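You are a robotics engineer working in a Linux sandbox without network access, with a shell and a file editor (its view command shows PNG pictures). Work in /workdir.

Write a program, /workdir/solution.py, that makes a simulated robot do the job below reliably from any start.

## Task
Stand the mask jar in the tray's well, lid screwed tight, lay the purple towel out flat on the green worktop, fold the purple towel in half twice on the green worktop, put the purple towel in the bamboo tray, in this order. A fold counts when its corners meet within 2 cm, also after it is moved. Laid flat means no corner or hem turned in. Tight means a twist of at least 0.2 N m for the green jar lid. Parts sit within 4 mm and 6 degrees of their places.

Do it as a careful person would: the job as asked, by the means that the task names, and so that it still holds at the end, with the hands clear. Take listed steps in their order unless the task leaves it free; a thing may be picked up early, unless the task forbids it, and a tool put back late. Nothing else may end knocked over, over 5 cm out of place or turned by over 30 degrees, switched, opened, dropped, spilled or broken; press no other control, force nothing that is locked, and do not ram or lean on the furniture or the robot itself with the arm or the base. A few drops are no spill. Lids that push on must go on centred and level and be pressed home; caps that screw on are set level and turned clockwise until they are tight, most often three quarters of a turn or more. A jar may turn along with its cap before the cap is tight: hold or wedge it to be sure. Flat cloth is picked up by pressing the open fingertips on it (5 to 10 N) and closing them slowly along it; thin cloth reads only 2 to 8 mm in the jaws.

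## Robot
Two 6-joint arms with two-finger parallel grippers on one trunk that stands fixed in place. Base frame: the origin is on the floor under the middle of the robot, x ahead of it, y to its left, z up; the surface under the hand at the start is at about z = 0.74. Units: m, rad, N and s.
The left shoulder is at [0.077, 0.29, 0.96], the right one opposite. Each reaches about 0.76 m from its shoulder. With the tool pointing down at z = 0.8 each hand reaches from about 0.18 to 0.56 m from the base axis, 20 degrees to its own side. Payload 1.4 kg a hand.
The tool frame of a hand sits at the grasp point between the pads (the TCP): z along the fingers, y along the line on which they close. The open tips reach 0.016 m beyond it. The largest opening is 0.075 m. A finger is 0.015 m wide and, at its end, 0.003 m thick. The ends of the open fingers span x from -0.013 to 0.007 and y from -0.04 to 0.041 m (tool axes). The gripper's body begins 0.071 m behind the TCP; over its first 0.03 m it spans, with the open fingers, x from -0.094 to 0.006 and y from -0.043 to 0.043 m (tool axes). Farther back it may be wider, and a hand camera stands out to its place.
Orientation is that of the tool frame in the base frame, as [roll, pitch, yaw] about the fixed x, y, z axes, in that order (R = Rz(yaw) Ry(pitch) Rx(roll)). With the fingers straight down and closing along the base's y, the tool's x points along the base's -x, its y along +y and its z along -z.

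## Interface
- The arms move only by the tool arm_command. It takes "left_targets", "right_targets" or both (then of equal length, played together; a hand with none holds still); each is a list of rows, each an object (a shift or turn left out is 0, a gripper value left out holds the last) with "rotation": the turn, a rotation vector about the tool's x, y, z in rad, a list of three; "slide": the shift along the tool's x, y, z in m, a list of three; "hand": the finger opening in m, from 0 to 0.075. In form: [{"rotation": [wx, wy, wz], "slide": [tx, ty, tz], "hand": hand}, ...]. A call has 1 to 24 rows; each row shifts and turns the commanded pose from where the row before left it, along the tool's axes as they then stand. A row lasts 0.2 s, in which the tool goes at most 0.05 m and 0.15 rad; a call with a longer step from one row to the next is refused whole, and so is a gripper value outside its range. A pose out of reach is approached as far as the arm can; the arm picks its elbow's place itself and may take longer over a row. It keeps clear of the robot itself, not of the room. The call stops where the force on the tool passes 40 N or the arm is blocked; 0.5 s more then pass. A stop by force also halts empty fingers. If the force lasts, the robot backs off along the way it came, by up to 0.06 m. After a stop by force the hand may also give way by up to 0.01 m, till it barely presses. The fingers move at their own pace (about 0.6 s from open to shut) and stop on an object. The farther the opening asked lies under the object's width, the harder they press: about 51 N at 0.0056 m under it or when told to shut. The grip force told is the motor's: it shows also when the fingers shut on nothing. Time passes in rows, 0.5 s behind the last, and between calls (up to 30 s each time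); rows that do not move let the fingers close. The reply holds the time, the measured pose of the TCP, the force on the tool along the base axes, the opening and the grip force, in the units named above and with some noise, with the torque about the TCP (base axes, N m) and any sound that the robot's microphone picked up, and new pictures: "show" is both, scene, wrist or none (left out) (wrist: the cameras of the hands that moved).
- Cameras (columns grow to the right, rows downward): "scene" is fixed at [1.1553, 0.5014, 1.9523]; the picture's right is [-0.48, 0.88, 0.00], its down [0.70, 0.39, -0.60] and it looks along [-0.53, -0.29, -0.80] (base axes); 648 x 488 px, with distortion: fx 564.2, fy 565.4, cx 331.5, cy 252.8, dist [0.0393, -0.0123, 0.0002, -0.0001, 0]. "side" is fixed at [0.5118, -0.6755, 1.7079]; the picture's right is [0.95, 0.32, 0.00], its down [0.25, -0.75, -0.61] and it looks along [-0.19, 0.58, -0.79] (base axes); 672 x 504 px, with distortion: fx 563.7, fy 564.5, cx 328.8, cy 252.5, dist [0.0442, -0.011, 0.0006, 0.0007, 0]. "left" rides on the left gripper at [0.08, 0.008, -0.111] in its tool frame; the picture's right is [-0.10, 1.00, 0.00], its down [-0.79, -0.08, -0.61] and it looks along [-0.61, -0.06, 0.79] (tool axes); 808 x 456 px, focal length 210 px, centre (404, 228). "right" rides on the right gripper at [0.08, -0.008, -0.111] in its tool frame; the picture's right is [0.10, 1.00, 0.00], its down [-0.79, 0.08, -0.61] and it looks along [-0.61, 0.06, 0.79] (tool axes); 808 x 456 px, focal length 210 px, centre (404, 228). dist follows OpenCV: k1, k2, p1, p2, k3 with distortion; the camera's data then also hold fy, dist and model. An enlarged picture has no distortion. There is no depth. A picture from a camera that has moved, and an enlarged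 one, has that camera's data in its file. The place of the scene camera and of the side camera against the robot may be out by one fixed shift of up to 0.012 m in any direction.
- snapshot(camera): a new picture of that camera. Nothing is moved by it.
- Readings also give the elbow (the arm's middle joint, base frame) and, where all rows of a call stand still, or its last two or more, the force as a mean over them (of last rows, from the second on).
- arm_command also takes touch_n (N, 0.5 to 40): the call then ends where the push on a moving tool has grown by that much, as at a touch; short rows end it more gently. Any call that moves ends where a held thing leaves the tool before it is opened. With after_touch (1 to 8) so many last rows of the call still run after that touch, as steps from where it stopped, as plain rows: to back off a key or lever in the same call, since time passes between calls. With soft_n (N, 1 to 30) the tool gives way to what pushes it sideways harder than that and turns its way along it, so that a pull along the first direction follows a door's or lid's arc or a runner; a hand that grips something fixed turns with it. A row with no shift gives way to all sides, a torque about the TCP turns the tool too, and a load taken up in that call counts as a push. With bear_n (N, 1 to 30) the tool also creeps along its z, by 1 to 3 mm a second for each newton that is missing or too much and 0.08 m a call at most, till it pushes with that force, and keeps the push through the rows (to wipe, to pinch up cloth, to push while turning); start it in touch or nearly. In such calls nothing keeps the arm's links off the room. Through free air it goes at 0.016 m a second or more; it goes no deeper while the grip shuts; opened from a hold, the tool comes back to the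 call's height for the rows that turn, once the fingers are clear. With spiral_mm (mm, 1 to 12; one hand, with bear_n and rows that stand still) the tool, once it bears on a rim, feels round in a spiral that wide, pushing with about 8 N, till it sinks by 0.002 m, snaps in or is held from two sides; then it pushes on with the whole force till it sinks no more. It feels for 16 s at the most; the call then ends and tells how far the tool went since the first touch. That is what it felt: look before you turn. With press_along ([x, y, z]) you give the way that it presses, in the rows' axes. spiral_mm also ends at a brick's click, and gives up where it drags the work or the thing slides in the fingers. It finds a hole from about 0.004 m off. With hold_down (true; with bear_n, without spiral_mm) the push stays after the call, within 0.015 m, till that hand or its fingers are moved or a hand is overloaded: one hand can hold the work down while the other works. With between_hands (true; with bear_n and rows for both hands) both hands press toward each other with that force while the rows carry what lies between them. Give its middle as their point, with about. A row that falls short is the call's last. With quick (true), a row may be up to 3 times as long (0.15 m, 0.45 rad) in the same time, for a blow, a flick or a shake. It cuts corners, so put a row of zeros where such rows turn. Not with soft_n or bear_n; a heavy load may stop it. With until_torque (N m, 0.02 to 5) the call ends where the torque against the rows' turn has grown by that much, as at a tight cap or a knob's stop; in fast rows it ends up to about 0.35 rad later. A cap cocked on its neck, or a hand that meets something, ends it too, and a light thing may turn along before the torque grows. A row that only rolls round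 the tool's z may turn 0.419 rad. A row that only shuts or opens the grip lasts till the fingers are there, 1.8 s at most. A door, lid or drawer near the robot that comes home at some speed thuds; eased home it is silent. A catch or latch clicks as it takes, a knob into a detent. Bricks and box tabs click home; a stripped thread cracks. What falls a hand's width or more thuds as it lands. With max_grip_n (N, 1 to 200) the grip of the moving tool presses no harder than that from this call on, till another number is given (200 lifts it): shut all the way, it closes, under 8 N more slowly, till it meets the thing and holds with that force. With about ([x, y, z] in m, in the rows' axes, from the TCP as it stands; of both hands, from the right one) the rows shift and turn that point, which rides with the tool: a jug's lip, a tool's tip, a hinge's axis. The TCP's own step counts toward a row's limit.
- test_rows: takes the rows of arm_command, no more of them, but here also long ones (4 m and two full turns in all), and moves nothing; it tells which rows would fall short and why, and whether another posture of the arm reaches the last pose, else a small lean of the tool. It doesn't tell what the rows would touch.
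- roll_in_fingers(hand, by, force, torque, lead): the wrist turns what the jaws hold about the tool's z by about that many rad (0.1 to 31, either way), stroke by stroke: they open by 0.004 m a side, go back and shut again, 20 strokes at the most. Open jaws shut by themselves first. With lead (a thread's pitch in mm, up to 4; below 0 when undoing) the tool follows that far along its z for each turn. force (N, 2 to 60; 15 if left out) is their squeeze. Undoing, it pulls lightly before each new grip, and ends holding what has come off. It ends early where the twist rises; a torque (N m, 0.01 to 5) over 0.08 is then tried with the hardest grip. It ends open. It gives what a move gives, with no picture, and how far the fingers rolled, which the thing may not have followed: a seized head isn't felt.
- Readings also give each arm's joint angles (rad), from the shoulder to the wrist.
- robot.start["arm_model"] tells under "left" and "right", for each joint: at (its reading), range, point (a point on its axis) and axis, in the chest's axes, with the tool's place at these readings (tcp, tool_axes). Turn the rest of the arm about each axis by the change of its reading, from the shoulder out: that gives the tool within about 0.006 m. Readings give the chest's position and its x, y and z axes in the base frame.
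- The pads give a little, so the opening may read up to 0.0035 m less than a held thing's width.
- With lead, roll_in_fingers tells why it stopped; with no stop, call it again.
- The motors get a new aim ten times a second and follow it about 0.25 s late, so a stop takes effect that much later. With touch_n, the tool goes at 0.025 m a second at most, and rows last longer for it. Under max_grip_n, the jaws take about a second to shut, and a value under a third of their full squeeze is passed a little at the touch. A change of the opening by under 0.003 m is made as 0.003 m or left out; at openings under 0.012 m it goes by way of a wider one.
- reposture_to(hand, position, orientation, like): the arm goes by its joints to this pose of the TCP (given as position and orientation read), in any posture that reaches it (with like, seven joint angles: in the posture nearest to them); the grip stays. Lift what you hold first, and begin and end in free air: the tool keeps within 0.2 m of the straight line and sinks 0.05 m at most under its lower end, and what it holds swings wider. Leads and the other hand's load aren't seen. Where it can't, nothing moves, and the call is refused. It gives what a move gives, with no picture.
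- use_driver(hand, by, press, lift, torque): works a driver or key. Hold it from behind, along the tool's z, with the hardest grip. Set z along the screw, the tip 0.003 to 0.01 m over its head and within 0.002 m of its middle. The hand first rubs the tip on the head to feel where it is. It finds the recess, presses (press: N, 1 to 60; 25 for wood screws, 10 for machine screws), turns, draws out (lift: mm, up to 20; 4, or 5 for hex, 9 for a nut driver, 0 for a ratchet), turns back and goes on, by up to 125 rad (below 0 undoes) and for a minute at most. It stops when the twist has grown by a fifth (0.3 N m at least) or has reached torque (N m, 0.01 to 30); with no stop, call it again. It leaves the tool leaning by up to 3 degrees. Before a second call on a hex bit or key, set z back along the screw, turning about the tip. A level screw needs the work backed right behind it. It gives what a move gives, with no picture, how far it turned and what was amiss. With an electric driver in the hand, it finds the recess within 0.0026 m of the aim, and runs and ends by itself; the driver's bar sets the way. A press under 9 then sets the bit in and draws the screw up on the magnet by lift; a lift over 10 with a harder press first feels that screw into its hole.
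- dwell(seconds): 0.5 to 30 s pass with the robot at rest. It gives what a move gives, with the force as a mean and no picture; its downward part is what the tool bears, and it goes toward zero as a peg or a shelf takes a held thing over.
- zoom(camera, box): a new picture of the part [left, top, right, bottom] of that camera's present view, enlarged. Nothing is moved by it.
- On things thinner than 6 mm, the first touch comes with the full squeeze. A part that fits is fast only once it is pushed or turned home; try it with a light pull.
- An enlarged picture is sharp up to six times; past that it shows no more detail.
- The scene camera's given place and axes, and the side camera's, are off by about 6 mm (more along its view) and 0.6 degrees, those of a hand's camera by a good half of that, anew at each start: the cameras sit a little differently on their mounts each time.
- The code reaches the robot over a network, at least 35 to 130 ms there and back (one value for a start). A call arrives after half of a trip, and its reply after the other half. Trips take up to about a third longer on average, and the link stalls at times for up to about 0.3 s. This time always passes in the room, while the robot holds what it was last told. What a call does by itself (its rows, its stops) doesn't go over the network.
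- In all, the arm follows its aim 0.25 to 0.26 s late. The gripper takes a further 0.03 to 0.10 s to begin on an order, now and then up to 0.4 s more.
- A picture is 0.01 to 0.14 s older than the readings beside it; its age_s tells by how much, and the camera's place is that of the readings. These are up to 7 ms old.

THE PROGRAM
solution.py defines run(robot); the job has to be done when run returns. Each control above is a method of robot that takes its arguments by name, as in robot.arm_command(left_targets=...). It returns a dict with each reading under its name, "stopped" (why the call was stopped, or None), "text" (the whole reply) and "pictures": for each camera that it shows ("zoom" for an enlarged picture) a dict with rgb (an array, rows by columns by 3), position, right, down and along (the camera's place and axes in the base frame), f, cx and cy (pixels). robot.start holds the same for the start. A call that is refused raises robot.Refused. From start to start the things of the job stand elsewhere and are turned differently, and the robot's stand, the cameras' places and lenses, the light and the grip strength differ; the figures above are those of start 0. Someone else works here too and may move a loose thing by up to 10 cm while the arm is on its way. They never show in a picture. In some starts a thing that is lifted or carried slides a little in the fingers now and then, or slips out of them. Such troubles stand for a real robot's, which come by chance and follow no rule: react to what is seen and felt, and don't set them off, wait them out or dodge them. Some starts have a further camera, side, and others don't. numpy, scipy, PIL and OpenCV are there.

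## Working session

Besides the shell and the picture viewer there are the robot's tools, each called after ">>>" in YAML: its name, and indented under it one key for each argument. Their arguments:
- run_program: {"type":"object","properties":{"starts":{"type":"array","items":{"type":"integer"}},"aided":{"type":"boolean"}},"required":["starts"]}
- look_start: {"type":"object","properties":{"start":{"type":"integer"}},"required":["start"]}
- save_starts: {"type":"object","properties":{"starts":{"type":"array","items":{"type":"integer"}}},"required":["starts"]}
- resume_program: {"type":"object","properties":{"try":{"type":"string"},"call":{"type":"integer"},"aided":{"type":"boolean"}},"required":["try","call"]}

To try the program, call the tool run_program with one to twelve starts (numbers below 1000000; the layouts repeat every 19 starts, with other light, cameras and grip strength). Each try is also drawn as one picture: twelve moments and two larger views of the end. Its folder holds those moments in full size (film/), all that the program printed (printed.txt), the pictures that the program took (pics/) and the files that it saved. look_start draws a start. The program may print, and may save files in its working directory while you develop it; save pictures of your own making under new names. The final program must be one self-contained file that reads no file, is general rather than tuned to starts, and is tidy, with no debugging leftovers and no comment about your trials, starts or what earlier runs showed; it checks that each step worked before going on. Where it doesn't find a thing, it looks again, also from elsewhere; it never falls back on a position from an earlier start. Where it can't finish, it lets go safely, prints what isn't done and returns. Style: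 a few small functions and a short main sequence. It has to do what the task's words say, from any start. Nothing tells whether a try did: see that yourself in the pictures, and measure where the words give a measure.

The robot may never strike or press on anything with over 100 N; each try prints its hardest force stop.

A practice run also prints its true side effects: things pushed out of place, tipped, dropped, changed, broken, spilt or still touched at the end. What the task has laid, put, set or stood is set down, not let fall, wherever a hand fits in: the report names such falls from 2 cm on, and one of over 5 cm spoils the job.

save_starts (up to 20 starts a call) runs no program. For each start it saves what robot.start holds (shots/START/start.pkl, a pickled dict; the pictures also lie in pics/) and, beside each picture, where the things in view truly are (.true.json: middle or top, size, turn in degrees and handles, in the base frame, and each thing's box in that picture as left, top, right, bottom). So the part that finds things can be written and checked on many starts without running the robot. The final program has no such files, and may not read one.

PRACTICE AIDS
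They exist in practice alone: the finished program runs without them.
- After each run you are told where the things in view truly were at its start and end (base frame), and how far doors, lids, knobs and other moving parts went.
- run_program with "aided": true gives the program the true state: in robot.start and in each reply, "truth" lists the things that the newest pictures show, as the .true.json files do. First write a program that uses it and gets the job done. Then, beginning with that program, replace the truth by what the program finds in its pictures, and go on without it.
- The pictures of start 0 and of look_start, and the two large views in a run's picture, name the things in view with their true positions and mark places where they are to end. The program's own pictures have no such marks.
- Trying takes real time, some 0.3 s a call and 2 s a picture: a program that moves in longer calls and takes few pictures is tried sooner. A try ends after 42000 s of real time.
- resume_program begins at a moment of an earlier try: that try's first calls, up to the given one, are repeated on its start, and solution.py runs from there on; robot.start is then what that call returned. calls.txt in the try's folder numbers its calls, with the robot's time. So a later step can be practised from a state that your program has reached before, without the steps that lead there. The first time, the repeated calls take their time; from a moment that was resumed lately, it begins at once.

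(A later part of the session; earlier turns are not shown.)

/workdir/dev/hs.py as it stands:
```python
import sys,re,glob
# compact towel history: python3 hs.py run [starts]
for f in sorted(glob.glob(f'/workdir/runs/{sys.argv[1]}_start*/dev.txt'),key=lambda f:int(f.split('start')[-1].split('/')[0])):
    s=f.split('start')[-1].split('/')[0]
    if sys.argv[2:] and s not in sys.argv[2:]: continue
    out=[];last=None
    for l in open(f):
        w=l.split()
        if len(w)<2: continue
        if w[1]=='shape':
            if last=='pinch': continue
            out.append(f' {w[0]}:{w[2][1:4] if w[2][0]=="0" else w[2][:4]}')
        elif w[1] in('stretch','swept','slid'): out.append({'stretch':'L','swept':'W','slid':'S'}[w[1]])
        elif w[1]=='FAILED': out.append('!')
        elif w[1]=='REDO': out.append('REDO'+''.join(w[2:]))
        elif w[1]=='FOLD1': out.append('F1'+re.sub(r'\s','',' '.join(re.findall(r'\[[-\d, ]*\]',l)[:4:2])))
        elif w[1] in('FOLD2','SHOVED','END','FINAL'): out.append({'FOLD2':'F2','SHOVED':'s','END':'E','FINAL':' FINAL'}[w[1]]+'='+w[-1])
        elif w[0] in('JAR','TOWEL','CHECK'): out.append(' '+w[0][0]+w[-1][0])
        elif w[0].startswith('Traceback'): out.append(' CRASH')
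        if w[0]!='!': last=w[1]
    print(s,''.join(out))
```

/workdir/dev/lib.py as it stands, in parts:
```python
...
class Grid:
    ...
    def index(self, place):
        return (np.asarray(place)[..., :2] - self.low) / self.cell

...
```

```bash
cd /workdir/dev; python3 ft1.py 102; cat build.py; grep -n "def begin" -A25 harness.py
```

```text
102/1  |  -8=  -2  -6 near -2 ins 10 F  6 gap 4.8 held -36 z 32 end z 23 bz 3 |  11=  13  -2 near -2 ins  9 F  6 gap 3.3 held -33 z 43 end z 14 bz 5 x0 379 a  8
102/1  |   0=   6  -6 near -2 ins 11 F  6 gap 4.8 held -35 z 32 end z 19 bz 8 |   2=   6  -4 near -1 ins  8 F  6 gap 4.4 held -39 z 32 end z 11 bz 6 x0 371 a 24
102/1  | -10=   6 -16 near -2 ins  7 F  2 gap 4.1 held -22 z 29 end z 19 bz 3 |   5=   7  -2 near -2 ins  7 F  4 gap 4.4 held -38 z 31 end z 14 bz 3 x0 291 a  0
102/10  |   2=  15 -13 near -2 ins  9 F  7 gap 3.2 held -16 z 58 end z 11 bz 3 |   5=   7  -2 near -1 ins  6 F  3 gap 4.6 held -39 z 29 end z 20 bz 5 x0 266 a-16
102/10  |   4=   9  -5 near -2 ins  9 F  5 gap 4.2 held -29 z 31 end z 14 bz 6 |   2=   6  -4 near -2 ins  7 F  4 gap 5.3 held -38 z 39 end z 10 bz 3 x0 346 a 14
102/10  |  -4=   3  -7 near -1 ins 12 F  5 gap 3.8 held -29 z 40 end z 16 bz 3 |   4=   7  -3 near -1 ins  5 F  3 gap 4.6 held -38 z 34 end z 18 bz 7 x0 338 a  6
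102/10  |  -7=   1  -8 near -2 ins 15 F  5 gap 4.6 held -36 z 33 end z 19 bz 5 |  15=  19  -4 near -1 ins  5 F  3 gap 3.8 held -41 z 39 end z 15 bz 6 x0 353 a-20
102/11  | -10=   7 -17 near -2 ins  5 F  6 gap 4.0 held -20 z 37 end z 13 bz 3 |   2=   5  -3 near -2 ins  6 F  4 gap 4.4 held -35 z 43 end z 16 bz 4 x0 338 a  9
102/11  |  -1=   8  -9 near -3 ins  6 F  8 gap 4.8 held -22 z 45 end z  9 bz 4 |  -4=  -2  -2 near -2 ins  8 F  4 gap 4.4 held -42 z 41 end z 18 bz 3 x0 269 a  6
102/11  |  -2=  16 -18 near -2 ins  5 F  7 gap 4.4 held -25 z 43 end z  9 bz 3 |   6=   7  -1 near -1 ins 11 F  5 gap 4.8 held -41 z 31 end z 12 bz 5 x0 348 a 21
102/14  |  -1=  15 -16 near -2 ins 11 F  6 gap 3.0 held -15 z 43 end z 11 bz 3 |  10=  13  -3 near -3 ins  4 F  5 gap 4.2 held -32 z 41 end z  9 bz 3 x0 343 a-31
102/14  |  -3=   6  -9 near -2 ins  7 F 10 gap 4.2 held -26 z 31 end z 18 bz12 |  -2=   1  -3 near -3 ins  6 F  4 gap 3.3 held -21 z 45 end z  9 bz 3 x0 265 a 20
102/15  |   1=  10  -9 near  1 ins  7 F  3 gap 4.5 held -36 z 32 end z 17 bz 5 |   0=   1  -1 near -1 ins  7 F  5 gap 4.4 held -40 z 31 end z 21 bz 6 x0 330 a-19
102/15  |  -3=   4  -7 near  0 ins  7 F  5 gap 4.4 held -27 z 44 end z 16 bz 7 |  -3=  -1  -2 near -2 ins 11 F  6 gap 5.0 held -46 z 52 end z 10 bz 3 x0 338 a-29
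102/15  |  -3=   5  -8 near  0 ins  8 F  4 gap 4.4 held -27 z 34 end z 17 bz 6 |   4=   5  -1 near  0 ins  5 F  5 gap 5.2 held -34 z 42 end z 10 bz 4 x0 327 a-31
102/2  | -13=   0 -13 near -1 ins  7 F  4 gap 4.2 held -25 z 37 end z 13 bz 3 |   1=   4  -3 near -2 ins  5 F  4 gap 4.4 held -37 z 43 end z 17 bz 3 x0 265 a-12
102/2  |   5=  10  -5 near -1 ins  6 F  5 gap 4.4 held -25 z 30 end z 21 bz 3 |   5=   8  -3 near -3 ins  6 F  6 gap 3.1 held -14 z 48 end z  7 bz 6 x0 337 a -3
102/3  |  -3=   3  -6 near  0 ins  8 F  4 gap 4.7 held -30 z 49 end z 17 bz 3 |   3=   3   0 near  0 ins  5 F  6 gap 3.1 held -27 z 53 end z 10 bz 3 x0 272 a 22
102/3  |  -3=  20 -23 near  0 ins 10 F 10 gap 3.1 held -17 z 50 end z  8 bz 3 |  11=  10   1 near  0 ins  4 F  3 gap 3.7 held -31 z 35 end z 14 bz 3 x0 266 a-17
102/3  |  -1=   3  -4 near  0 ins  9 F  5 gap 4.3 held -33 z 33 end z 15 bz 3 |  -2=  -1  -1 near  0 ins  8 F  5 gap 4.7 held -43 z 34 end z 22 bz 3 x0 347 a-17
102/4  |  -7=   7 -14 near  0 ins  8 F  5 gap 4.5 held -34 z 36 end z 14 bz 3 |   6=   6   0 near -1 ins  7 F  2 gap 4.5 held -39 z 32 end z 17 bz 5 x0 342 a-31
102/4  |  -3=  12 -15 near  0 ins  4 F  8 gap 4.8 held -22 z 43 end z  8 bz 3 |   3=   5  -2 near -1 ins 12 F  3 gap 4.8 held -44 z 30 end z 16 bz 3 x0 351 a -6
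102/5  | -10=   2 -12 near -6 ins  6 F  3 gap 9.1 held -26 z 42 end z 23 bz 3 |  -4=  -2  -2 near -1 ins  7 F  5 gap 4.6 held -39 z 31 end z 18 bz 5 x0 349 a  2
102/5  |  -5=   5 -10 near -1 ins  4 F  5 gap 2.7 held -10 z 46 end z  9 bz 3 |   4=   5  -1 near -1 ins 10 F  5 gap 4.6 held -37 z 32 end z 16 bz 3 x0 269 a -5
102/5  |  18=  21  -3 near  0 ins  3 F  1 gap 3.4 held -15 z 41 end z 10 bz 3 |   5=   8  -3 near -1 ins  9 F  9 gap 4.9 held -46 z 42 end z  9 bz 3 x0 264 a-15
102/5  |  -1=   4  -5 near -1 ins  8 F  4 gap 4.6 held -31 z 33 end z 13 bz 9 |   1=   4  -3 near -1 ins  9 F  4 gap 4.2 held -37 z 32 end z 20 bz 4 x0 339 a 13
102/6  |  -1=   8  -9 near  1 ins  9 F  4 gap 4.4 held -28 z 31 end z 21 bz 5 |   6=   7  -1 near  0 ins  6 F  6 gap 4.6 held -43 z 32 end z 11 bz 5 x0 342 a-24
102/6  |  11=  18  -7 near  1 ins  4 F  3 gap 3.6 held -19 z 44 end z  5 bz 3 |  -3=  -2  -1 near  1 ins  9 F  5 gap 3.0 held -30 z 48 end z 10 bz 3 x0 265 a 12
102/6  |  -4=   7 -11 near  1 ins  5 F  3 gap 2.9 held  -1 z 29 end z  8 bz 4 |  -7=  -7   0 near -1 ins  6 F  4 gap 4.2 held -34 z 38 end z  9 bz 3 x0 334 a  1
102/7  |   1=   8  -7 near  0 ins  7 F  6 gap 4.6 held -29 z 30 end z 14 bz 4 |   0=   4  -4 near -1 ins  7 F  5 gap 3.8 held -34 z 34 end z 19 bz 3 x0 267 a  8
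102/7  |  -2=   8 -10 near -1 ins  3 F  5 gap 4.3 held -36 z 31 end z 16 bz 5 |   3=   7  -4 near  4 ins  9 F  3 gap 4.3 held -36 z 37 end z 18 bz 3 x0 250 a 40
102/9  |  -1=   8  -9 near  0 ins  8 F  5 gap 4.3 held -30 z 32 end z 16 bz 3 |   6=   8  -2 near  0 ins  6 F  3 gap 4.3 held -39 z 42 end z 11 bz 3 x0 320 a  5
102/9  |  -1=  10 -11 near  1 ins  7 F  2 gap 4.3 held -29 z 30 end z 17 bz 3 |  11=  12  -1 near -1 ins  8 F  3 gap 4.6 held -42 z 43 end z  9 bz 3 x0 320 a -2
102/9  |  -3=   5  -8 near  1 ins  7 F  3 gap 4.3 held -31 z 28 end z 17 bz 3 |   5=   6  -1 near -1 ins  5 F  3 gap 4.3 held -39 z 30 end z 16 bz 3 x0 272 a-13
[ -2.    7.9  -9.9  -0.9   7.9   5.4   4.3 -25.6  37.   14.6   4.2   3.3   5.3  -2.   -1.    7.6   4.9   4.3 -36.7  37.9  14.    3.9]
[5.7 5.4 4.5 1.5 2.5 1.9 1.  8.  7.3 4.5 2.1 4.8 5.  1.3 1.3 2.  1.4 0.6 6.5 6.6 4.2 1.2]
import sys,glob
src=''.join(open(f).read() for f in sorted(glob.glob('/workdir/dev/parts/*.py')))
open('/workdir/dev/lib.py','w').write(src)
if len(sys.argv)>1:
    open('/workdir/solution.py','w').write(src+''.join(open('/workdir/dev/'+f).read() for f in sys.argv[1:] if f!='final'))
27:def begin(robot, state=None):
28-    r = Counting(robot)
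29-    if state is None:
30-        b = Body(r); b.start0 = {k: v for k, v in robot.start.items() if k != 'pictures'}; b.views = survey(b)
31-        keep_all('views',b.views)
32-        T = r.truth; c = T.get('green worktop', {}).get('top'); w = b.worktop
33-        b.extra = {}
34-        if c:
35-            mid = np.array([w.far - .305 - .003, (w.left + w.right) / 2 + .001]); b.extra['gauge'] = (np.array(c[:2]), mid, w.numbers[0])
36-        save_state(b); return b
37-    st = pickle.load(open(state, 'rb')); b = Body.__new__(Body); b.robot = r; r.n = st['n']; r.truth = {**st['truth'], **r.truth}
38-    b.left, b.right = b.arms = Arm.__new__(Arm), Arm.__new__(Arm)
39-    for a, d in zip(b.arms, st['arms']): a.__dict__.update(d)
40-    b.worktop = Worktop(st['top']); b.extra = st['extra']; b.start0 = st['model']; b.reply = robot.start
41-    if 'left_position' in robot.start: b.take(robot.start)
42-    b.troubled=False;b.tried=[(0,0)]
43-    b.__dict__.update(st.get('job') or dict(tight=b.extra.get('tight',True),tried=[],folds=0,closed=np.pi))
44-    if 'tray' in st: b.tray=Tray.__new__(Tray);b.tray.__dict__.update(st['tray'])
45-    return b
46-def mine(b, p):
47-    c, mid, yaw = b.extra['gauge']; p = np.array(p, float); out = p.copy()
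48-    out[..., :2] = (p[..., :2] - c + mid) @ turn([0, 0, yaw])[:2, :2].T; return out
49-def true_of(b, name, key='centre'): return mine(b, b.robot.truth[name][key])
50-def keep(name, v):
51-    d = dict(rgb=v.rgb, focal=v.focal, centre=v.centre, place=v.place, axes=v.axes, colour=v.arm.colour, arm=v.arm.side if v.arm else None)
52-    pickle.dump(d, open(name + '.view', 'wb'))
--
229:def begin(*a):
230-    if len(a)==1: a=(a[0],find_state(a[0]))
231-    b=_begin(*a);TR['b']=b
232-    for arm in b.arms: arm.__dict__.setdefault('lost',False);arm.__dict__.setdefault('load',None)
233-    return b
234-
235-def tr(b,tag):
236-    b.robot.snapshot(camera='left');T=b.robot.truth
237-    l,j=np.array(T['green jar lid']['centre']),np.array(T['mask jar']['centre'])
238-    say('   TRUE',tag,'lid-jar',(l-j)*1e3,'jar',j*1e3,'tilt',T['green jar lid']['tilt'],T['mask jar']['tilt'])
239-
240-def zshot(b,name,lo=(.15,-.25,0),hi=(.6,.3,.4),cam='scene'):
241-    p=b.start0.get('cams',{}).get(cam) if 0 else None
242-    if 'cam' not in TR: TR['cam']=b.robot.snapshot(camera=cam)['pictures'][cam]
243-    p=TR['cam'];X=np.array([[x,y,TOP+z] for x in(lo[0],hi[0]) for y in(lo[1],hi[1]) for z in(lo[2],hi[2])])-p['position']
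244-    u=np.c_[p['cx']+p['f']*(X@p['right'])/(X@p['along']),p['cy']+p['f']*(X@p['down'])/(X@p['along'])]
245-    H,W=p['rgb'].shape[:2];m=(u.min(0)+u.max(0))/2;h=min(1,max(np.ptp(u,axis=0)/[W,H]))*np.array([W,H])/2;m=np.clip(m,h,[W,H]-h)
246-    r=b.robot.zoom(camera=cam,box=[int(v) for v in(*(m-h),*(m+h))]);cv2.imwrite(name+'.png',r['pictures']['zoom']['rgb'][...,::-1]);say(b.robot.n,name,tw(b),'gaps %.1f %.1f'%(b.left.gap*1e3,b.right.gap*1e3))
247-_trace=trace
248-def trace(*a):
249-    try: _trace(*a)
250-    except Exception as e: say('TRACE ERROR',a[0],repr(e))
251-def fresh(b):
252-    b.robot.snapshot(camera='scene');return mine(b,b.robot.truth['purple towel']['own_corners'])
253-def pairs(b,tag):
254-    c=fresh(b);o=np.argsort(c[:,1]);I=lambda a:np.round(a*1e3).astype(int).tolist();out=[]
```

```bash
cd /workdir/dev; awk '/ FLAT/{f=1} f{print} / END/{if(f) exit}' /workdir/runs/102_start9/dev.txt | cut -c1-330; python3 hs.py 102 | cut -c1-600
```

```text
244 FLAT
247 corner l [323. 240.] seen-true [(3, -0.2, -2.2)]
249 corner r [ 318. -189.] seen-true [(0, -0.3, 3.0)]
251 inset [  8.9 -23.4] [ 6.9 21.1]
252 pinch l [340 216 17] [0.1 0.0 -1.57] Fz 5.1 gap 4.3 r [331 -167 18] [0.1 0.0 1.58] Fz 3.9 gap 4.3
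255 corner l [465. 244.] seen-true [(2, -5.8, -1.2)]
257 corner r [ 465. -185.] seen-true [(1, -4.9, 3.8)]
257 far [[266 -185 111] [470 -189 3] [470 245 3] [266 240 97]] open 0.8 top 112
260 corner l [471. 244.] seen-true [(2, -2.5, -0.5)]
262 corner r [ 468. -188.] seen-true [(1, -2.6, 1.4)]
262 far [[412 -162 63] [470 -189 3] [473 245 3] [419 248 47]] open 0.53 top 63
263 landed [1.1 0.6] [-0.4  1.2] [[429 -160 42] [470 -189 3] [480 247 3] [441 251 32]] open 0.51 top 46
265 open top-bottom R/L [-3, 28] z [3, 32] [-1, 3] z [3, 16] at [470, -189] [479, 250]
267 FOLD1 top-bottom R/L [6, 26] z [3, 11] [-1, 3] z [3, 16] at [470, -189] [479, 250]
270 shape 0.516 [[476 -163 11] [470 -189 3] [480 247 3] [479 250 16]] open 0.51 top 21
273 corner r [ 468. -186.] seen-true [(0, -8.5, -22.6), (1, -2.4, 3.4)]
276 pinch r [419 -172 18] [0.18 0.14 -0.04] Fz 9.4 gap 7.0
279 corner r [488. -22.] seen-true [(2, 1.2, 8.4), (3, 2.2, 5.4)]
282 landed [ 2.7 -2.2] [424.8 -71.7]
283 held at [479, -55] along [26, 29, -4, -50] across [-8, -7, -1, 16] z [3, 13, 34, 34] spread 82
285 open at [484, -41] along [12, 16, -13, -15] across [-3, -3, 4, 1] z [3, 12, 30, 44] spread 31
287 pinch r [425 -63 40] [0.22 -0.61 -0.02] Fz 0.5 gap 5.1
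291 bite [29.4 58.3 99.9] [ 425.2 -140.7] r [423 -140 113] [0.15 -0.01 0.0] Fz -0.7 gap 5.1 [[480 -132 110] [485 -144 120] [487 -29 3] [486 -25 15]] open 0.28 top 123
293 corner r [489. -22.] seen-true [(2, 1.9, 7.4), (3, 2.9, 3.4)]
297 beyond -4.1 true -5.1
300 landed [ 1.  -3.2] [424.2 -45.2]
301 held at [481, -33] along [4, 8, -4, -9] across [-6, -6, 7, 4] z [3, 13, 36, 52] spread 20
303 open at [482, -27] along [-1, 3, 0, -2] across [-5, -5, 7, 3] z [3, 12, 30, 40] spread 13
305 FOLD2 at [482, -23] along [-5, -1, 3, 2] across [-5, -4, 8, 1] z [3, 11, 17, 25] spread 16
308 shape 0.273 [[474 -20 17] [481 -21 25] [488 -28 3] [487 -24 11]] open 0.27 top 34
308 stow 0.30 [ 86.2 273.5] 1.54
314 SHOVED at [246, -95] along [-6, -2, 4, 3] across [-5, -5, 8, 1] z [3, 11, 16, 25] spread 16
317 shape 0.276 [[241 -103 16] [242 -96 25] [251 -90 3] [247 -90 11]] open 0.27 top 34
317 stow 0.22 [ 12.8 236.2] 0.03491
320 pinch r [317 -212 23] [0.01 0.2 -0.04] Fz 9.2 gap 12.7
321 drawn r [316 -433 53] [0.0 0.01 -0.1] Fz -0.3 gap 8.9
324 END at [225, -355] along [-3, -1, 2, 1] across [-13, -1, 13, 1] z [8, 16, 20, 29] spread 26
1 ! JT 178:.26S 184:.31S 190:.31L 214:.36L 234:.50! 243:.50L 268:.65! 277:.65L 295:1.01F1[-11,-24][8,-3] 321:.51F2=24 359:.27s=25 368:.27E=27 378:.27 TT 381:.25L 413:.46L 440:.66L 459:.86L 477:.87L 495:.84S 501:.73L 522:1.01F1[-2,-7][0,-10] 548:.52F2=14 586:.27s=14 595:.28E=19 605:.28s=19 613:.28 TT 616:.26! 638:.31L 666:.37L 685:.40L 704:.40! 739:.31L 772:.51! 786:.51L 805:.97L 824:1.02F1[-5,-17][10,-3] 850:.51F2=16 888:.26s=16 897:.27E=22 907:.28REDO[168.8226.8]L 942:.27L 962:.30! 977:.30! 996:.29L TF
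2  JT 155:.25L 187:.83L 206:.94L 225:1.02F1[1,24][-13,4] 251:.52F2=43 289:.27s=45 298:.27E=46 308:.27 TT 311:.24L 346:.40L 367:.41! 380:.29L 403:.76! 416:.76L 440:.81! 454:.59L 474:.57L! 508:.30! 526:.35L 550:.63L 572:.52L 590:1.02F1[5,5][5,7] 616:.51F2=26 654:.27s=26 663:.28E=22 673:.26 TT
3 ! JT 177:.25S 183:.29L 208:.78L 230:.69S 236:.59L! 263:.37! 282:.38L 309:.69L 329:1.00F1[3,21][-3,6] 355:.51F2=21 393:.26s=21 402:.27E=44 412:.27REDO[165.4220.4]L 441:.37L 464:.37L 484:.55L 504:.99L 524:1.01F1[11,15][-3,9] 550:.51F2=97 TF 593:.27L 616:.24! 636:.24L 660:.45L 681:.48L 702:1.01L 720:1.01F1[-2,17][-1,9] 746:.51F2=13 784:.26s=14 793:.27E=19 803:.27s=17 811:.27 TT
4  JT 160:.26S 166:.31L 191:.85L 210:1.01F1[6,16][-7,5] 236:.51F2=13 274:.27s=13 283:.27E=21 293:.27REDO[173.3221.6]L 350:.37! 359:.37L 384:.42L 407:.73L 428:.73L 449:.80L 471:.97L 492:1.00L 511:1.02F1[3,15][-3,9] 537:.51F2=36 575:.26s=32 TF 589:.27L 613:.25! 717:.51L 747:.44L 771:.63L 793:.60L 812:.46L 830:.46L 849:.48! 865:.30L 896:.39! 909:.41! 922:.40L 943:.46L 963:.58L 991:.63L 1011:.43! 1031:.42L 1052:.44L 1073:.44L TF
5  JT 138:.22L 166:1.00L 185:1.00! 197:.99F1[-4,30][-10,-13] 223:.53F2=19 261:.27s=19 270:.26E=36 280:.25REDO[172.6216.5]L 318:.70L 338:1.00F1[4,23][-5,1] 364:.51F2=18 402:.26s=16 411:.27E=14 421:.26 TT 424:.23! 451:.37! 460:.38! 469:.39! 481:.39! 499:.30L 529:.62L 547:1.00F1[-5,-11][-18,-2] 573:.50F2=19 611:.27s=19 620:.27E=11 630:.26 TT 633:.23! 655:.26! 683:.42L 707:.56L 736:.53L 757:1.02F1[1,11][-1,8] 783:.51F2=17 821:.27s=17 830:.28E=19 840:.26 TT
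6  JT 143:.25L 169:.99L 188:1.01F1[6,5][-1,8] 214:.51F2=14 252:.27s=13 261:.28E=19 271:.27s=19 279:.27s=19 287:.28 TT 290:.25L 325:.70L 345:1.00F1[-3,8][11,-3] 371:.50F2=16 409:.27s=16 418:.28E=30 428:.26s=29 436:.27 TT 439:.24! 461:.29L 488:.84! 497:.84L 515:1.01F1[7,-22][4,-7] 541:.51F2=21 579:.27s=22 588:.27E=34 598:.26 TT
7  JT 144:.25S 150:.28L 175:.74L 198:.75L 217:.80L 240:.58! 249:.63L 270:.48L 289:.47L 308:.57! 408:.44S 414:.44L 442:.47L 464:.85S 470:.71! 482:.71L 505:.98L 526:1.01F1[-1,-15][-1,-5] 552:.51F2=15 590:.27s=15 TF 604:.27L 628:.57L 649:.99F1[-3,-25][2,1] 675:.51F2=13 713:.27s=14 722:.26E=26 732:.26 TT
9  JT 145:.24L 175:.55L 204:.59L 226:.86L 244:1.02F1[6,26][-1,3] 270:.51F2=16 308:.27s=16 317:.27E=26 327:.27s=27 335:.27 TT 338:.24! 360:.23L 393:.44! 406:.44L 425:.53L 448:.85L 467:1.01F1[11,12][-1,6] 493:.52F2=17 531:.27s=18 540:.27E=33 550:.27 TT 553:.24L 584:.65L 604:1.01F1[5,14][-3,7] 630:.51F2=14 668:.26s=15 677:.27E=26 687:.27 TT
10  JT 140:.24S 146:.27L 170:.86! 182:.86! 204:.33L 229:1.01L 248:1.01F1[5,17][2,2] 274:.51F2=14 312:.26s=15 321:.27E=16 331:.27REDO[170.2230.2]L 364:.42! 373:.41L 392:.44L 411:.56L 432:.70! 441:.70! 450:.70L 469:1.00F1[2,14][4,8] TF 500:.51L 518:.58L 542:.89L 560:1.02F1[-4,-26][4,5] 586:.51F2=10 624:.27s=10 633:.27E=24 643:.27REDO[174.217.5]L 672:.48! 681:.49L 701:.60L 725:.77L 747:1.01F1[-15,-22][7,-6] 773:.51F2=26 811:.27s=27 820:.27E=33 830:.28 TT
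11  JT 159:.25L 189:.59L 212:.84L 231:1.01F1[2,17][-10,4] 257:.52F2=18 295:.27s=20 304:.27E=20 314:.26 TT 317:.23L 351:.89L 370:1.01F1[-4,24][-1,2] 396:.52F2=30 434:.28s=29 442:.28E=43 452:.27 TT 455:.24! 477:.25L 501:.31L 527:.46L 550:.74L 569:1.00F1[6,7][-2,7] 595:.51F2=15 633:.27s=15 642:.28E=20 652:.26 TT
14  JT 159:.25L 187:.69L 210:.41L 241:.56! 262:.32L 283:.42L 303:.44L 323:.36L 346:.26L 367:.28L 387:.33L 407:.87L 426:1.00F1[10,11][-1,2] 452:.50F2=22 490:.27s=21 499:.27E=30 509:.26 TT 512:.24L 546:.66L 568:1.01F1[-2,26][-3,-1] 594:.51F2=10 632:.27s=12 641:.27REDO[168.3216.9]! 650:.27! 663:.33L 690:.36! 722:.28L 745:.29L 773:.24L 796:.25L 816:.31L 839:.33L 859:.62S 865:.58L 888:.54! 897:.54L TF
15  JT 158:.25S 164:.26L 195:.43! 204:.44L 223:.85L 241:1.02F1[0,-14][-1,-9] 267:.51F2=16 305:.27s=17 314:.28E=22 324:.26REDO[165.3223.7]! 346:.28L 379:.55L 405:.85L 423:1.01F1[3,-15][3,-1] 449:.51F2=10 487:.27s=10 496:.28E=21 506:.26 TT 509:.24S 524:.25L 547:.44L 568:.58! 588:.37L 613:.39L 636:.86L 655:1.02F1[4,24][-3,0] 681:.51F2=20 719:.26s=20 728:.27E=26 738:.27REDO[165.5228.3]L 772:.22L 800:.46L! 829:.27L 856:.41! 874:.45L 897:.66L TF
```

```bash
cd /workdir; ls runs | tail -3; ls dev | tr '\n' ' '
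```

```text
102_start6
102_start7
102_start9
ba.py build.py cal1.py cal2.py cal3.py col.py ds.pkl ds.py ds2.pkl ds2.py ed.py exp1.py exp10.py exp11.py exp12.py exp13.py exp14.py exp15.py exp16.py exp17.py exp18.py exp19.py exp2.py exp20.py exp21.py exp22.py exp23.py exp24.py exp25.py exp26.py exp27.py exp28.py exp3.py exp30.py exp31.py exp32.py exp33.py exp34.py exp35.py exp36.py exp37.py exp38.py exp39.py exp4.py exp40.py exp41.py exp42.py exp43.py exp44.py exp45.py exp46.py exp47.py exp48.py exp49.py exp5.py exp50.py exp51.py exp52.py exp53.py exp54.py exp55.py exp56.py exp57.py exp58.py exp59.py exp6.py exp60.py exp61.py exp62.py exp63.py exp64.py exp65.py exp66.py exp67.py exp68.py exp69.py exp7.py exp70.py exp71.py exp72.py exp73.py exp8.py exp9.py fit1.py fit2.py fit3.py free_ba.py fs.sh ft.py ft1.py ft2.py ft3.py harness.py hs.py js.sh kin.py lib.py mc.py mm.py mo.py mr.py mv.py mz.py ov.py pairs.pkl parts parts_090 parts_093 parts_097 pf.py q.py r2.py r3.py r4.py reach.py sd.sh sq.py tcal.py tik.py tips.pkl tips.py ts.sh util.py v1.py v10.py v11.py v12.py v13.py v14.py v15.py v16.py v17.py v18.py v19.py v2.py v20.py v21.py v22.py v23.py v24.py v25.py v26.py v27.py v28.py v3.py v30.py v31.py v32.py v33.py v4.py v5.py v6.py v7.py v8.py v9.py 
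```

```bash
cd /workdir/dev; grep -n "def stack" -A16 harness.py; grep -n "def find_state" -A22 harness.py; grep -n "def save_state" -A8 harness.py; cat exp72.py; cat q.py
```

```text
117:def stack(b,u,tag='',order=(1,0,3,2)):
118-    t=b.robot.truth['purple towel'];c=mine(b,t['own_corners'])[list(order)];d=(c[:,:2]-c[:,:2].mean(0))*1e3;u=toward(u);I=lambda a:np.round(a).astype(int).tolist()
119-    say(tag,'at',I(c.mean(0)[:2]*1e3),'along',I(d@u),'across',I(d@[-u[1],u[0]]),'z',I((c[:,2]-TOP)*1e3),spread(c))
120-    return c
121-def rpy(arm):
122-    F=arm.pose[1];z=F[:,2];return np.round([np.arcsin(z[0]),np.arcsin(z[1]),heading(-F[:,0])],2).tolist()
123-def flip2(b,D=.05,w=.03,s=.03,tilt=0.,pitch=.15,rim=-.253,pics=True):
124-    L,R=b.arms;c=towel(b)
125-    b.go(L,(at([.3,.33],.22),facing(0)))
126-    u=unit(c[2:,:2].mean(0)-c[:2,:2].mean(0));n=np.array([u[1],-u[0]]);A=heading(n)
127-    P=c[:2,:2].mean(0)-w*n+(D-.039)*u
128-    pinch1(b,{R:(P,facing(A,pitch,.1))},opening=.075,layers=2,force=11);towel(b)
129-    if pics: keep('p',look(b,R,box(R.pose[0],.05,.04)))
130-    def go(*path,**k): return b.go(R,*[(at(p,h),facing(A,pitch,r)) for p,h,r in path],**k)
131-    go((P,.04,.1),([P[0],rim+.0],.13,0),([P[0],rim-.05],.19,0),step=.025);c=towel(b)
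132-    if pics: shot(b,'s2')
133-    E=c[2:,:2].mean(0);u=toward(np.pi/2);n=toward(0);A=0
--
259:def stack2(b,tag):
260-    c=fresh(b);t=b.robot.truth['purple towel'];u=heading(c[:,:2].mean(0)-mine(b,t['centre'])[:2])-.57
261-    u=np.round(u/(np.pi/2)+(.0))*np.pi/2 if abs(wrap(4*u))<1.2 else u
262-    stack(b,heading(c[:,:2].mean(0)-mine(b,t['centre'])[:2])+.57 if TR.get('free') else np.round((heading(c[:,:2].mean(0)-mine(b,t['centre'])[:2])+.57)/(np.pi/2))*np.pi/2,f'{b.robot.n} {tag}',(2,3,0,1))
263-_trace2=trace
264-def trace(tag,*a):
265-    b=TR['b']
266-    try:
267-        if tag=='corner':
268-            v,tip,h=a;I=v.rgb.copy();p=v.pixels(at(tip,h));cv2.circle(I,(int(p[0]+.5),int(p[1]+.5)),3,(255,255,0),-1);cv2.imwrite(f'c{b.robot.n}.png',I[::-1,::-1,::-1]);keep(f'c{b.robot.n}',v);pickle.dump((tip,mine(b,b.robot.truth['purple towel']['own_corners']) if b.robot.truth else None),open(f'c{b.robot.n}.true','wb'))
269-            if 'purple towel' in b.robot.truth:
270-                c=mine(b,b.robot.truth['purple towel']['own_corners'])[:,:2];d=(tip-c)*1e3
271-                say(b.robot.n,'corner',v.arm.side[0],np.round(tip*1e3),'seen-true',[(k,*np.round(d[k],1).tolist()) for k in range(4) if norm(d[k])<45])
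272-        elif tag=='look': v=look(b,a[0],[at(a[1]+.06*c,.01) for c in CORNERS]);keep(f'l{b.robot.n}',v);cv2.imwrite(f'l{b.robot.n}.png',v.rgb[::-1,::-1,::-1])
273-        elif tag=='pairs': pairs(b,a[0])
274-        elif tag=='stack': stack2(b,a[0])
275-        else: _trace2(tag,*a)
219:def find_state(robot):
220-    import glob
221-    if robot.start['t']==0: return None
222-    j=np.r_[np.array(robot.start['left_joint angles'])[JOINTS],np.array(robot.start['right_joint angles'])[JOINTS]]
223-    for f in sorted(glob.glob('/workdir/runs/0[5-9]*/state_*.pkl')+glob.glob('/workdir/runs/[1-9]*/state_*.pkl')):
224-        try: st=pickle.load(open(f,'rb'))
225-        except Exception: continue
226-        if abs(np.r_[st['arms'][0]['joints'],st['arms'][1]['joints']]-j).max()<1e-6: say('from',f);return f
227-    raise RuntimeError('no state')
228-_begin=begin
229-def begin(*a):
230-    if len(a)==1: a=(a[0],find_state(a[0]))
231-    b=_begin(*a);TR['b']=b
232-    for arm in b.arms: arm.__dict__.setdefault('lost',False);arm.__dict__.setdefault('load',None)
233-    return b
234-
235-def tr(b,tag):
236-    b.robot.snapshot(camera='left');T=b.robot.truth
237-    l,j=np.array(T['green jar lid']['centre']),np.array(T['mask jar']['centre'])
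238-    say('   TRUE',tag,'lid-jar',(l-j)*1e3,'jar',j*1e3,'tilt',T['green jar lid']['tilt'],T['mask jar']['tilt'])
239-
240-def zshot(b,name,lo=(.15,-.25,0),hi=(.6,.3,.4),cam='scene'):
241-    p=b.start0.get('cams',{}).get(cam) if 0 else None
22:def save_state(b, **extra):
23-    st = dict(arms=[{k: v for k, v in a.__dict__.items() if k not in('reply','load')} for a in b.arms], top=b.worktop.numbers, n=b.robot.n, truth=b.robot.truth,
24-              extra={**getattr(b, 'extra', {}), **extra}, model=b.start0, job={k:getattr(b,k) for k in('tight','tried','folds','closed','troubled')}, tray=b.tray.__dict__)
25-    b.extra = st['extra']
26-    pickle.dump(st, open(f'state_{b.robot.n}.pkl', 'wb')); pass
27-def begin(robot, state=None):
28-    r = Counting(robot)
29-    if state is None:
30-        b = Body(r); b.start0 = {k: v for k, v in robot.start.items() if k != 'pictures'}; b.views = survey(b)
Q=dict(n=1)
def run(robot):
    b=begin(robot);P2.update(Q)
    try:
        for i in range(Q['n']):
            if towel_step(b): break
    except Exception:
        import traceback;say(traceback.format_exc())
import re,sys,os
f=sys.argv[1];s=open(f).read()
s=re.sub(r"Q=dict\(.*","Q=dict(%s)"%sys.argv[2],s,count=1);open(f,'w').write(s);os.system('python3 build.py harness.py '+f)
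```

```bash
cd /workdir/dev; cat > ft4.py <<'E'
import sys,re,glob,numpy as np
def C(l): return np.array(re.findall(r'\[(-?\d+) (-?\d+) (-?\d+)\]',l[l.index('[['):])[:4],float)
def V(l): return [np.array(x.replace(',',' ').split(),float) for x in re.findall(r'\[([-\d., ]+)\]',l)]
rows=[]
for f in sorted(sum((glob.glob(f'/workdir/runs/{p}_start*/dev.txt') for p in sys.argv[1:]),[])):
    st=None;sl=0
    for l in open(f):
        w=l.split()
        if len(w)<2 or w[0]=='!': continue
        if w[1]=='PARAMS': sl=float(re.search(r"'slack': ([\d.]+)",l)[1])*1e3
        if w[1]=='shape' and '[[' in l:
            c=C(l)
            if st=='FOLD2':
                k=c[o]
                tip=np.r_[B[1],B[2][2]-16]
                td=np.hypot(*(bc[2:,1:]-tip[1:]).T);tw=bc[2:,0]-tip[0]
                r=np.r_[sl,B[0][:2],td,tw,seen-bc[0,:2],ld[0],k[0,:2]-bc[0,:2],k[2:,1]-(ld[0]+ld[1])[1],k[2:,0]-(ld[0]+ld[1])[0],k[2:,1]-k[0,1],k[2:,0]-k[0,0],bey]
                rows.append(r);print('%7s'%f.split('/')[-2].replace('_start','/'),'sl%d seen d%3d w%3d true d%3d%3d w%3d%3d | corner%3d%3d land%3d%3d bmove%3d%3d | end-tip al%3d%3d ac%3d%3d | al%4d%4d ac%4d%4d bey%4d%4d'%tuple(r.round()))
            st=None
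        elif w[1]=='FLAT':
            d=c[:,:2]-c[:,:2].mean(0);o=[np.argmax(d@k) for k in([1,1],[-1,1],[-1,-1],[1,-1])]
        elif w[1]=='corner': seen=V(l)[0]
        elif w[1]=='bite': B=V(l);bc=C(l)[o]
        elif w[1]=='landed': ld=V(l)
        elif w[1]=='beyond': bey=[float(w[2]),float(w[4])]
        elif w[1]=='FOLD2': st='FOLD2'
np.set_printoptions(linewidth=200,suppress=True,precision=1)
print(np.mean(rows,0));print(np.std(rows,0));np.save('/tmp/f4.npy',rows)
E
python3 ft4.py 102
```

```text
  102/1 sl8 seen d 21 w 60 true d 16 21 w 49 41 | corner -2  6 land  8  3 bmove  5  3 | end-tip al 17 22 ac 55 44 | al   8  13 ac -10 -21 bey  -3 -17
  102/1 sl0 seen d 24 w 50 true d  7 13 w 50 48 | corner  5 11 land  5  0 bmove  5 10 | end-tip al 30 22 ac 49 51 | al  14   6 ac  -2   0 bey   0   0
  102/1 sl4 seen d 31 w 59 true d 17 15 w 55 57 | corner -5  7 land  6  2 bmove  3  2 | end-tip al 28 28 ac 55 56 | al  10  10 ac -12 -11 bey  -9  11
 102/10 sl4 seen d 31 w 54 true d 27 25 w 56 53 | corner  0  3 land  3  2 bmove  1  3 | end-tip al 38 28 ac 55 54 | al  14   5 ac  -2  -3 bey  -7  -8
 102/10 sl8 seen d 25 w 53 true d 21 23 w 53 47 | corner -1 -1 land  5  3 bmove  3  6 | end-tip al 28 27 ac 53 51 | al   6   5 ac  -5  -7 bey  -7   9
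 102/10 sl8 seen d 35 w 64 true d 27 28 w 65 55 | corner -5  8 land  2  2 bmove  0  1 | end-tip al 34 36 ac 68 54 | al  14  16 ac  -6 -20 bey  -6 -11
 102/11 sl4 seen d 33 w 54 true d 26 30 w 52 47 | corner-10  6 land  0 -2 bmove -1  3 | end-tip al 31 32 ac 54 52 | al   5   6 ac -15 -17 bey -13 -20
 102/11 sl8 seen d 35 w 64 true d 32 33 w 46 53 | corner -3  2 land  1  0 bmove -1  2 | end-tip al 44 36 ac 45 54 | al  15   7 ac -26 -17 bey   0  19
 102/11 sl0 seen d 38 w 56 true d 30 32 w 57 54 | corner -4  7 land  1 -1 bmove -4  6 | end-tip al 45 35 ac 54 57 | al  13   3 ac  -7  -4 bey  -4  -6
 102/14 sl4 seen d 25 w 59 true d 19 11 w 62 46 | corner -4  1 land  5  0 bmove  3  3 | end-tip al 17  5 ac 75 57 | al  -3 -15 ac   8 -10 bey  -6  -6
 102/14 sl8 seen d 20 w 62 true d 11 17 w 48 60 | corner -2  1 land  5  1 bmove  7  3 | end-tip al 14 14 ac 62 70 | al  -2  -2 ac -10  -2 bey  -4  12
 102/15 sl4 seen d 20 w 52 true d 14 14 w 47 47 | corner  5 13 land  7  2 bmove  5 12 | end-tip al 27 15 ac 52 53 | al  16   4 ac   1   2 bey   0   0
 102/15 sl4 seen d 24 w 45 true d 14 18 w 40 46 | corner  1  4 land 10  4 bmove  2 12 | end-tip al 28 24 ac 44 51 | al   7   3 ac   2   9 bey   8   8
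 102/15 sl8 seen d 12 w 61 true d 12  6 w 50 37 | corner  1  3 land  8  1 bmove  5 11 | end-tip al 26 17 ac 53 44 | al  13   4 ac -11 -20 bey   1  11
  102/2 sl8 seen d 16 w 65 true d  6 17 w 50 41 | corner-11  5 land  5  0 bmove  5  1 | end-tip al 16 18 ac 50 40 | al   9  11 ac -32 -42 bey -10 -34
  102/2 sl0 seen d 31 w 61 true d 20 17 w 62 60 | corner 12 11 land  4  0 bmove  0  6 | end-tip al 44 25 ac 58 59 | al  25   6 ac   7   8 bey  -4  -4
  102/3 sl4 seen d 14 w 63 true d 10  7 w 44 55 | corner  1  8 land  8  3 bmove  4 11 | end-tip al 20  6 ac 46 61 | al  11  -3 ac -18  -3 bey  -3  -7
  102/3 sl8 seen d 11 w 55 true d 16 74 w 50 35 | corner -6  8 land  6  4 bmove  1  7 | end-tip al 12-84 ac 57 45 | al  13 -83 ac  -5 -17 bey  -8   9
  102/3 sl8 seen d 20 w 59 true d 33 22 w 39 44 | corner  0 10 land  7  6 bmove  4 13 | end-tip al 23 23 ac 66 60 | al  12  12 ac   4  -2 bey   3  -1
  102/4 sl4 seen d 25 w 55 true d 19 16 w 53 55 | corner -5  5 land  3 -1 bmove  3  3 | end-tip al 26 25 ac 55 55 | al   8   7 ac -10 -10 bey -10 -12
  102/4 sl4 seen d 19 w 50 true d 18 19 w 46 38 | corner -6  7 land  7  0 bmove -3  8 | end-tip al 29 -6 ac 48 40 | al  15 -20 ac  -3 -12 bey  -9  12
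  102/5 sl8 seen d 32 w 55 true d  9 26 w 50 56 | corner -6 -5 land  2  1 bmove  0  6 | end-tip al 22 33 ac 52 55 | al -14  -3 ac -13 -10 bey  -2 -10
  102/5 sl8 seen d 19 w 51 true d 15 13 w 51 41 | corner -8  2 land  6  1 bmove  1  5 | end-tip al 23  8 ac 58 48 | al   8  -7 ac  -2 -12 bey -10  10
  102/5 sl0 seen d 30 w 51 true d 28 23 w 53 49 | corner 16  1 land  4  2 bmove  5  9 | end-tip al 41 30 ac 58 54 | al  10  -1 ac  16  12 bey  -4  -4
  102/5 sl4 seen d 26 w 55 true d 17 22 w 53 49 | corner -1 10 land  4 -1 bmove  2  2 | end-tip al 30 25 ac 59 56 | al  17  12 ac  -1  -4 bey  -4   7
  102/6 sl0 seen d 28 w 54 true d 21 19 w 54 53 | corner  7 14 land  4  0 bmove  1 13 | end-tip al 35 22 ac 52 54 | al  14   1 ac   3   5 bey   0  -1
  102/6 sl4 seen d 36 w 56 true d 36 32 w 47 53 | corner  8 -4 land  3 -1 bmove  0  3 | end-tip al 45 32 ac 49 55 | al   7  -6 ac  -2   4 bey  -8  13
  102/6 sl8 seen d 23 w 53 true d 11 12 w 45 51 | corner -5  8 land  3  0 bmove  4  4 | end-tip al 24 20 ac 47 53 | al  10   6 ac -18 -12 bey -13  17
  102/7 sl4 seen d 26 w 48 true d 22 23 w 47 44 | corner  2  9 land  6  0 bmove  3  6 | end-tip al 31 25 ac 54 51 | al  14   8 ac   5   2 bey  -2  -5
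  102/7 sl8 seen d 28 w 60 true d 19 20 w 50 57 | corner  1  3 land  3 -1 bmove  2  2 | end-tip al 25 25 ac 52 60 | al   3   3 ac -13  -5 bey  -4  10
  102/9 sl8 seen d 29 w 58 true d 16 23 w 55 60 | corner  2  7 land  1 -3 bmove  1  1 | end-tip al 28 27 ac 49 56 | al   8   7 ac -14  -7 bey  -4  -5
  102/9 sl0 seen d 37 w 61 true d 38 31 w 58 52 | corner  2  9 land -2 -1 bmove -1  9 | end-tip al 48 37 ac 57 50 | al  15   4 ac  -9 -16 bey  -3   6
  102/9 sl4 seen d 36 w 56 true d 31 34 w 56 54 | corner  0 11 land  2  0 bmove  0  0 | end-tip al 31 28 ac 52 51 | al  12   9 ac  -8  -9 bey  -5  -8
[ 5.  26.  56.3 19.8 22.4 51.3 49.6 -0.6  5.8  4.3  0.8  2.   5.6 29.1 20.  54.3 53.   9.9  0.8 -6.3 -7.6 -4.5 -0.2]
[ 3.   7.2  4.9  8.3 11.6  5.7  6.7  5.8  4.5  2.6  1.9  2.5  3.9  9.3 20.7  6.4  5.9  6.8 16.6  9.7 10.5  4.4 11.5]
```

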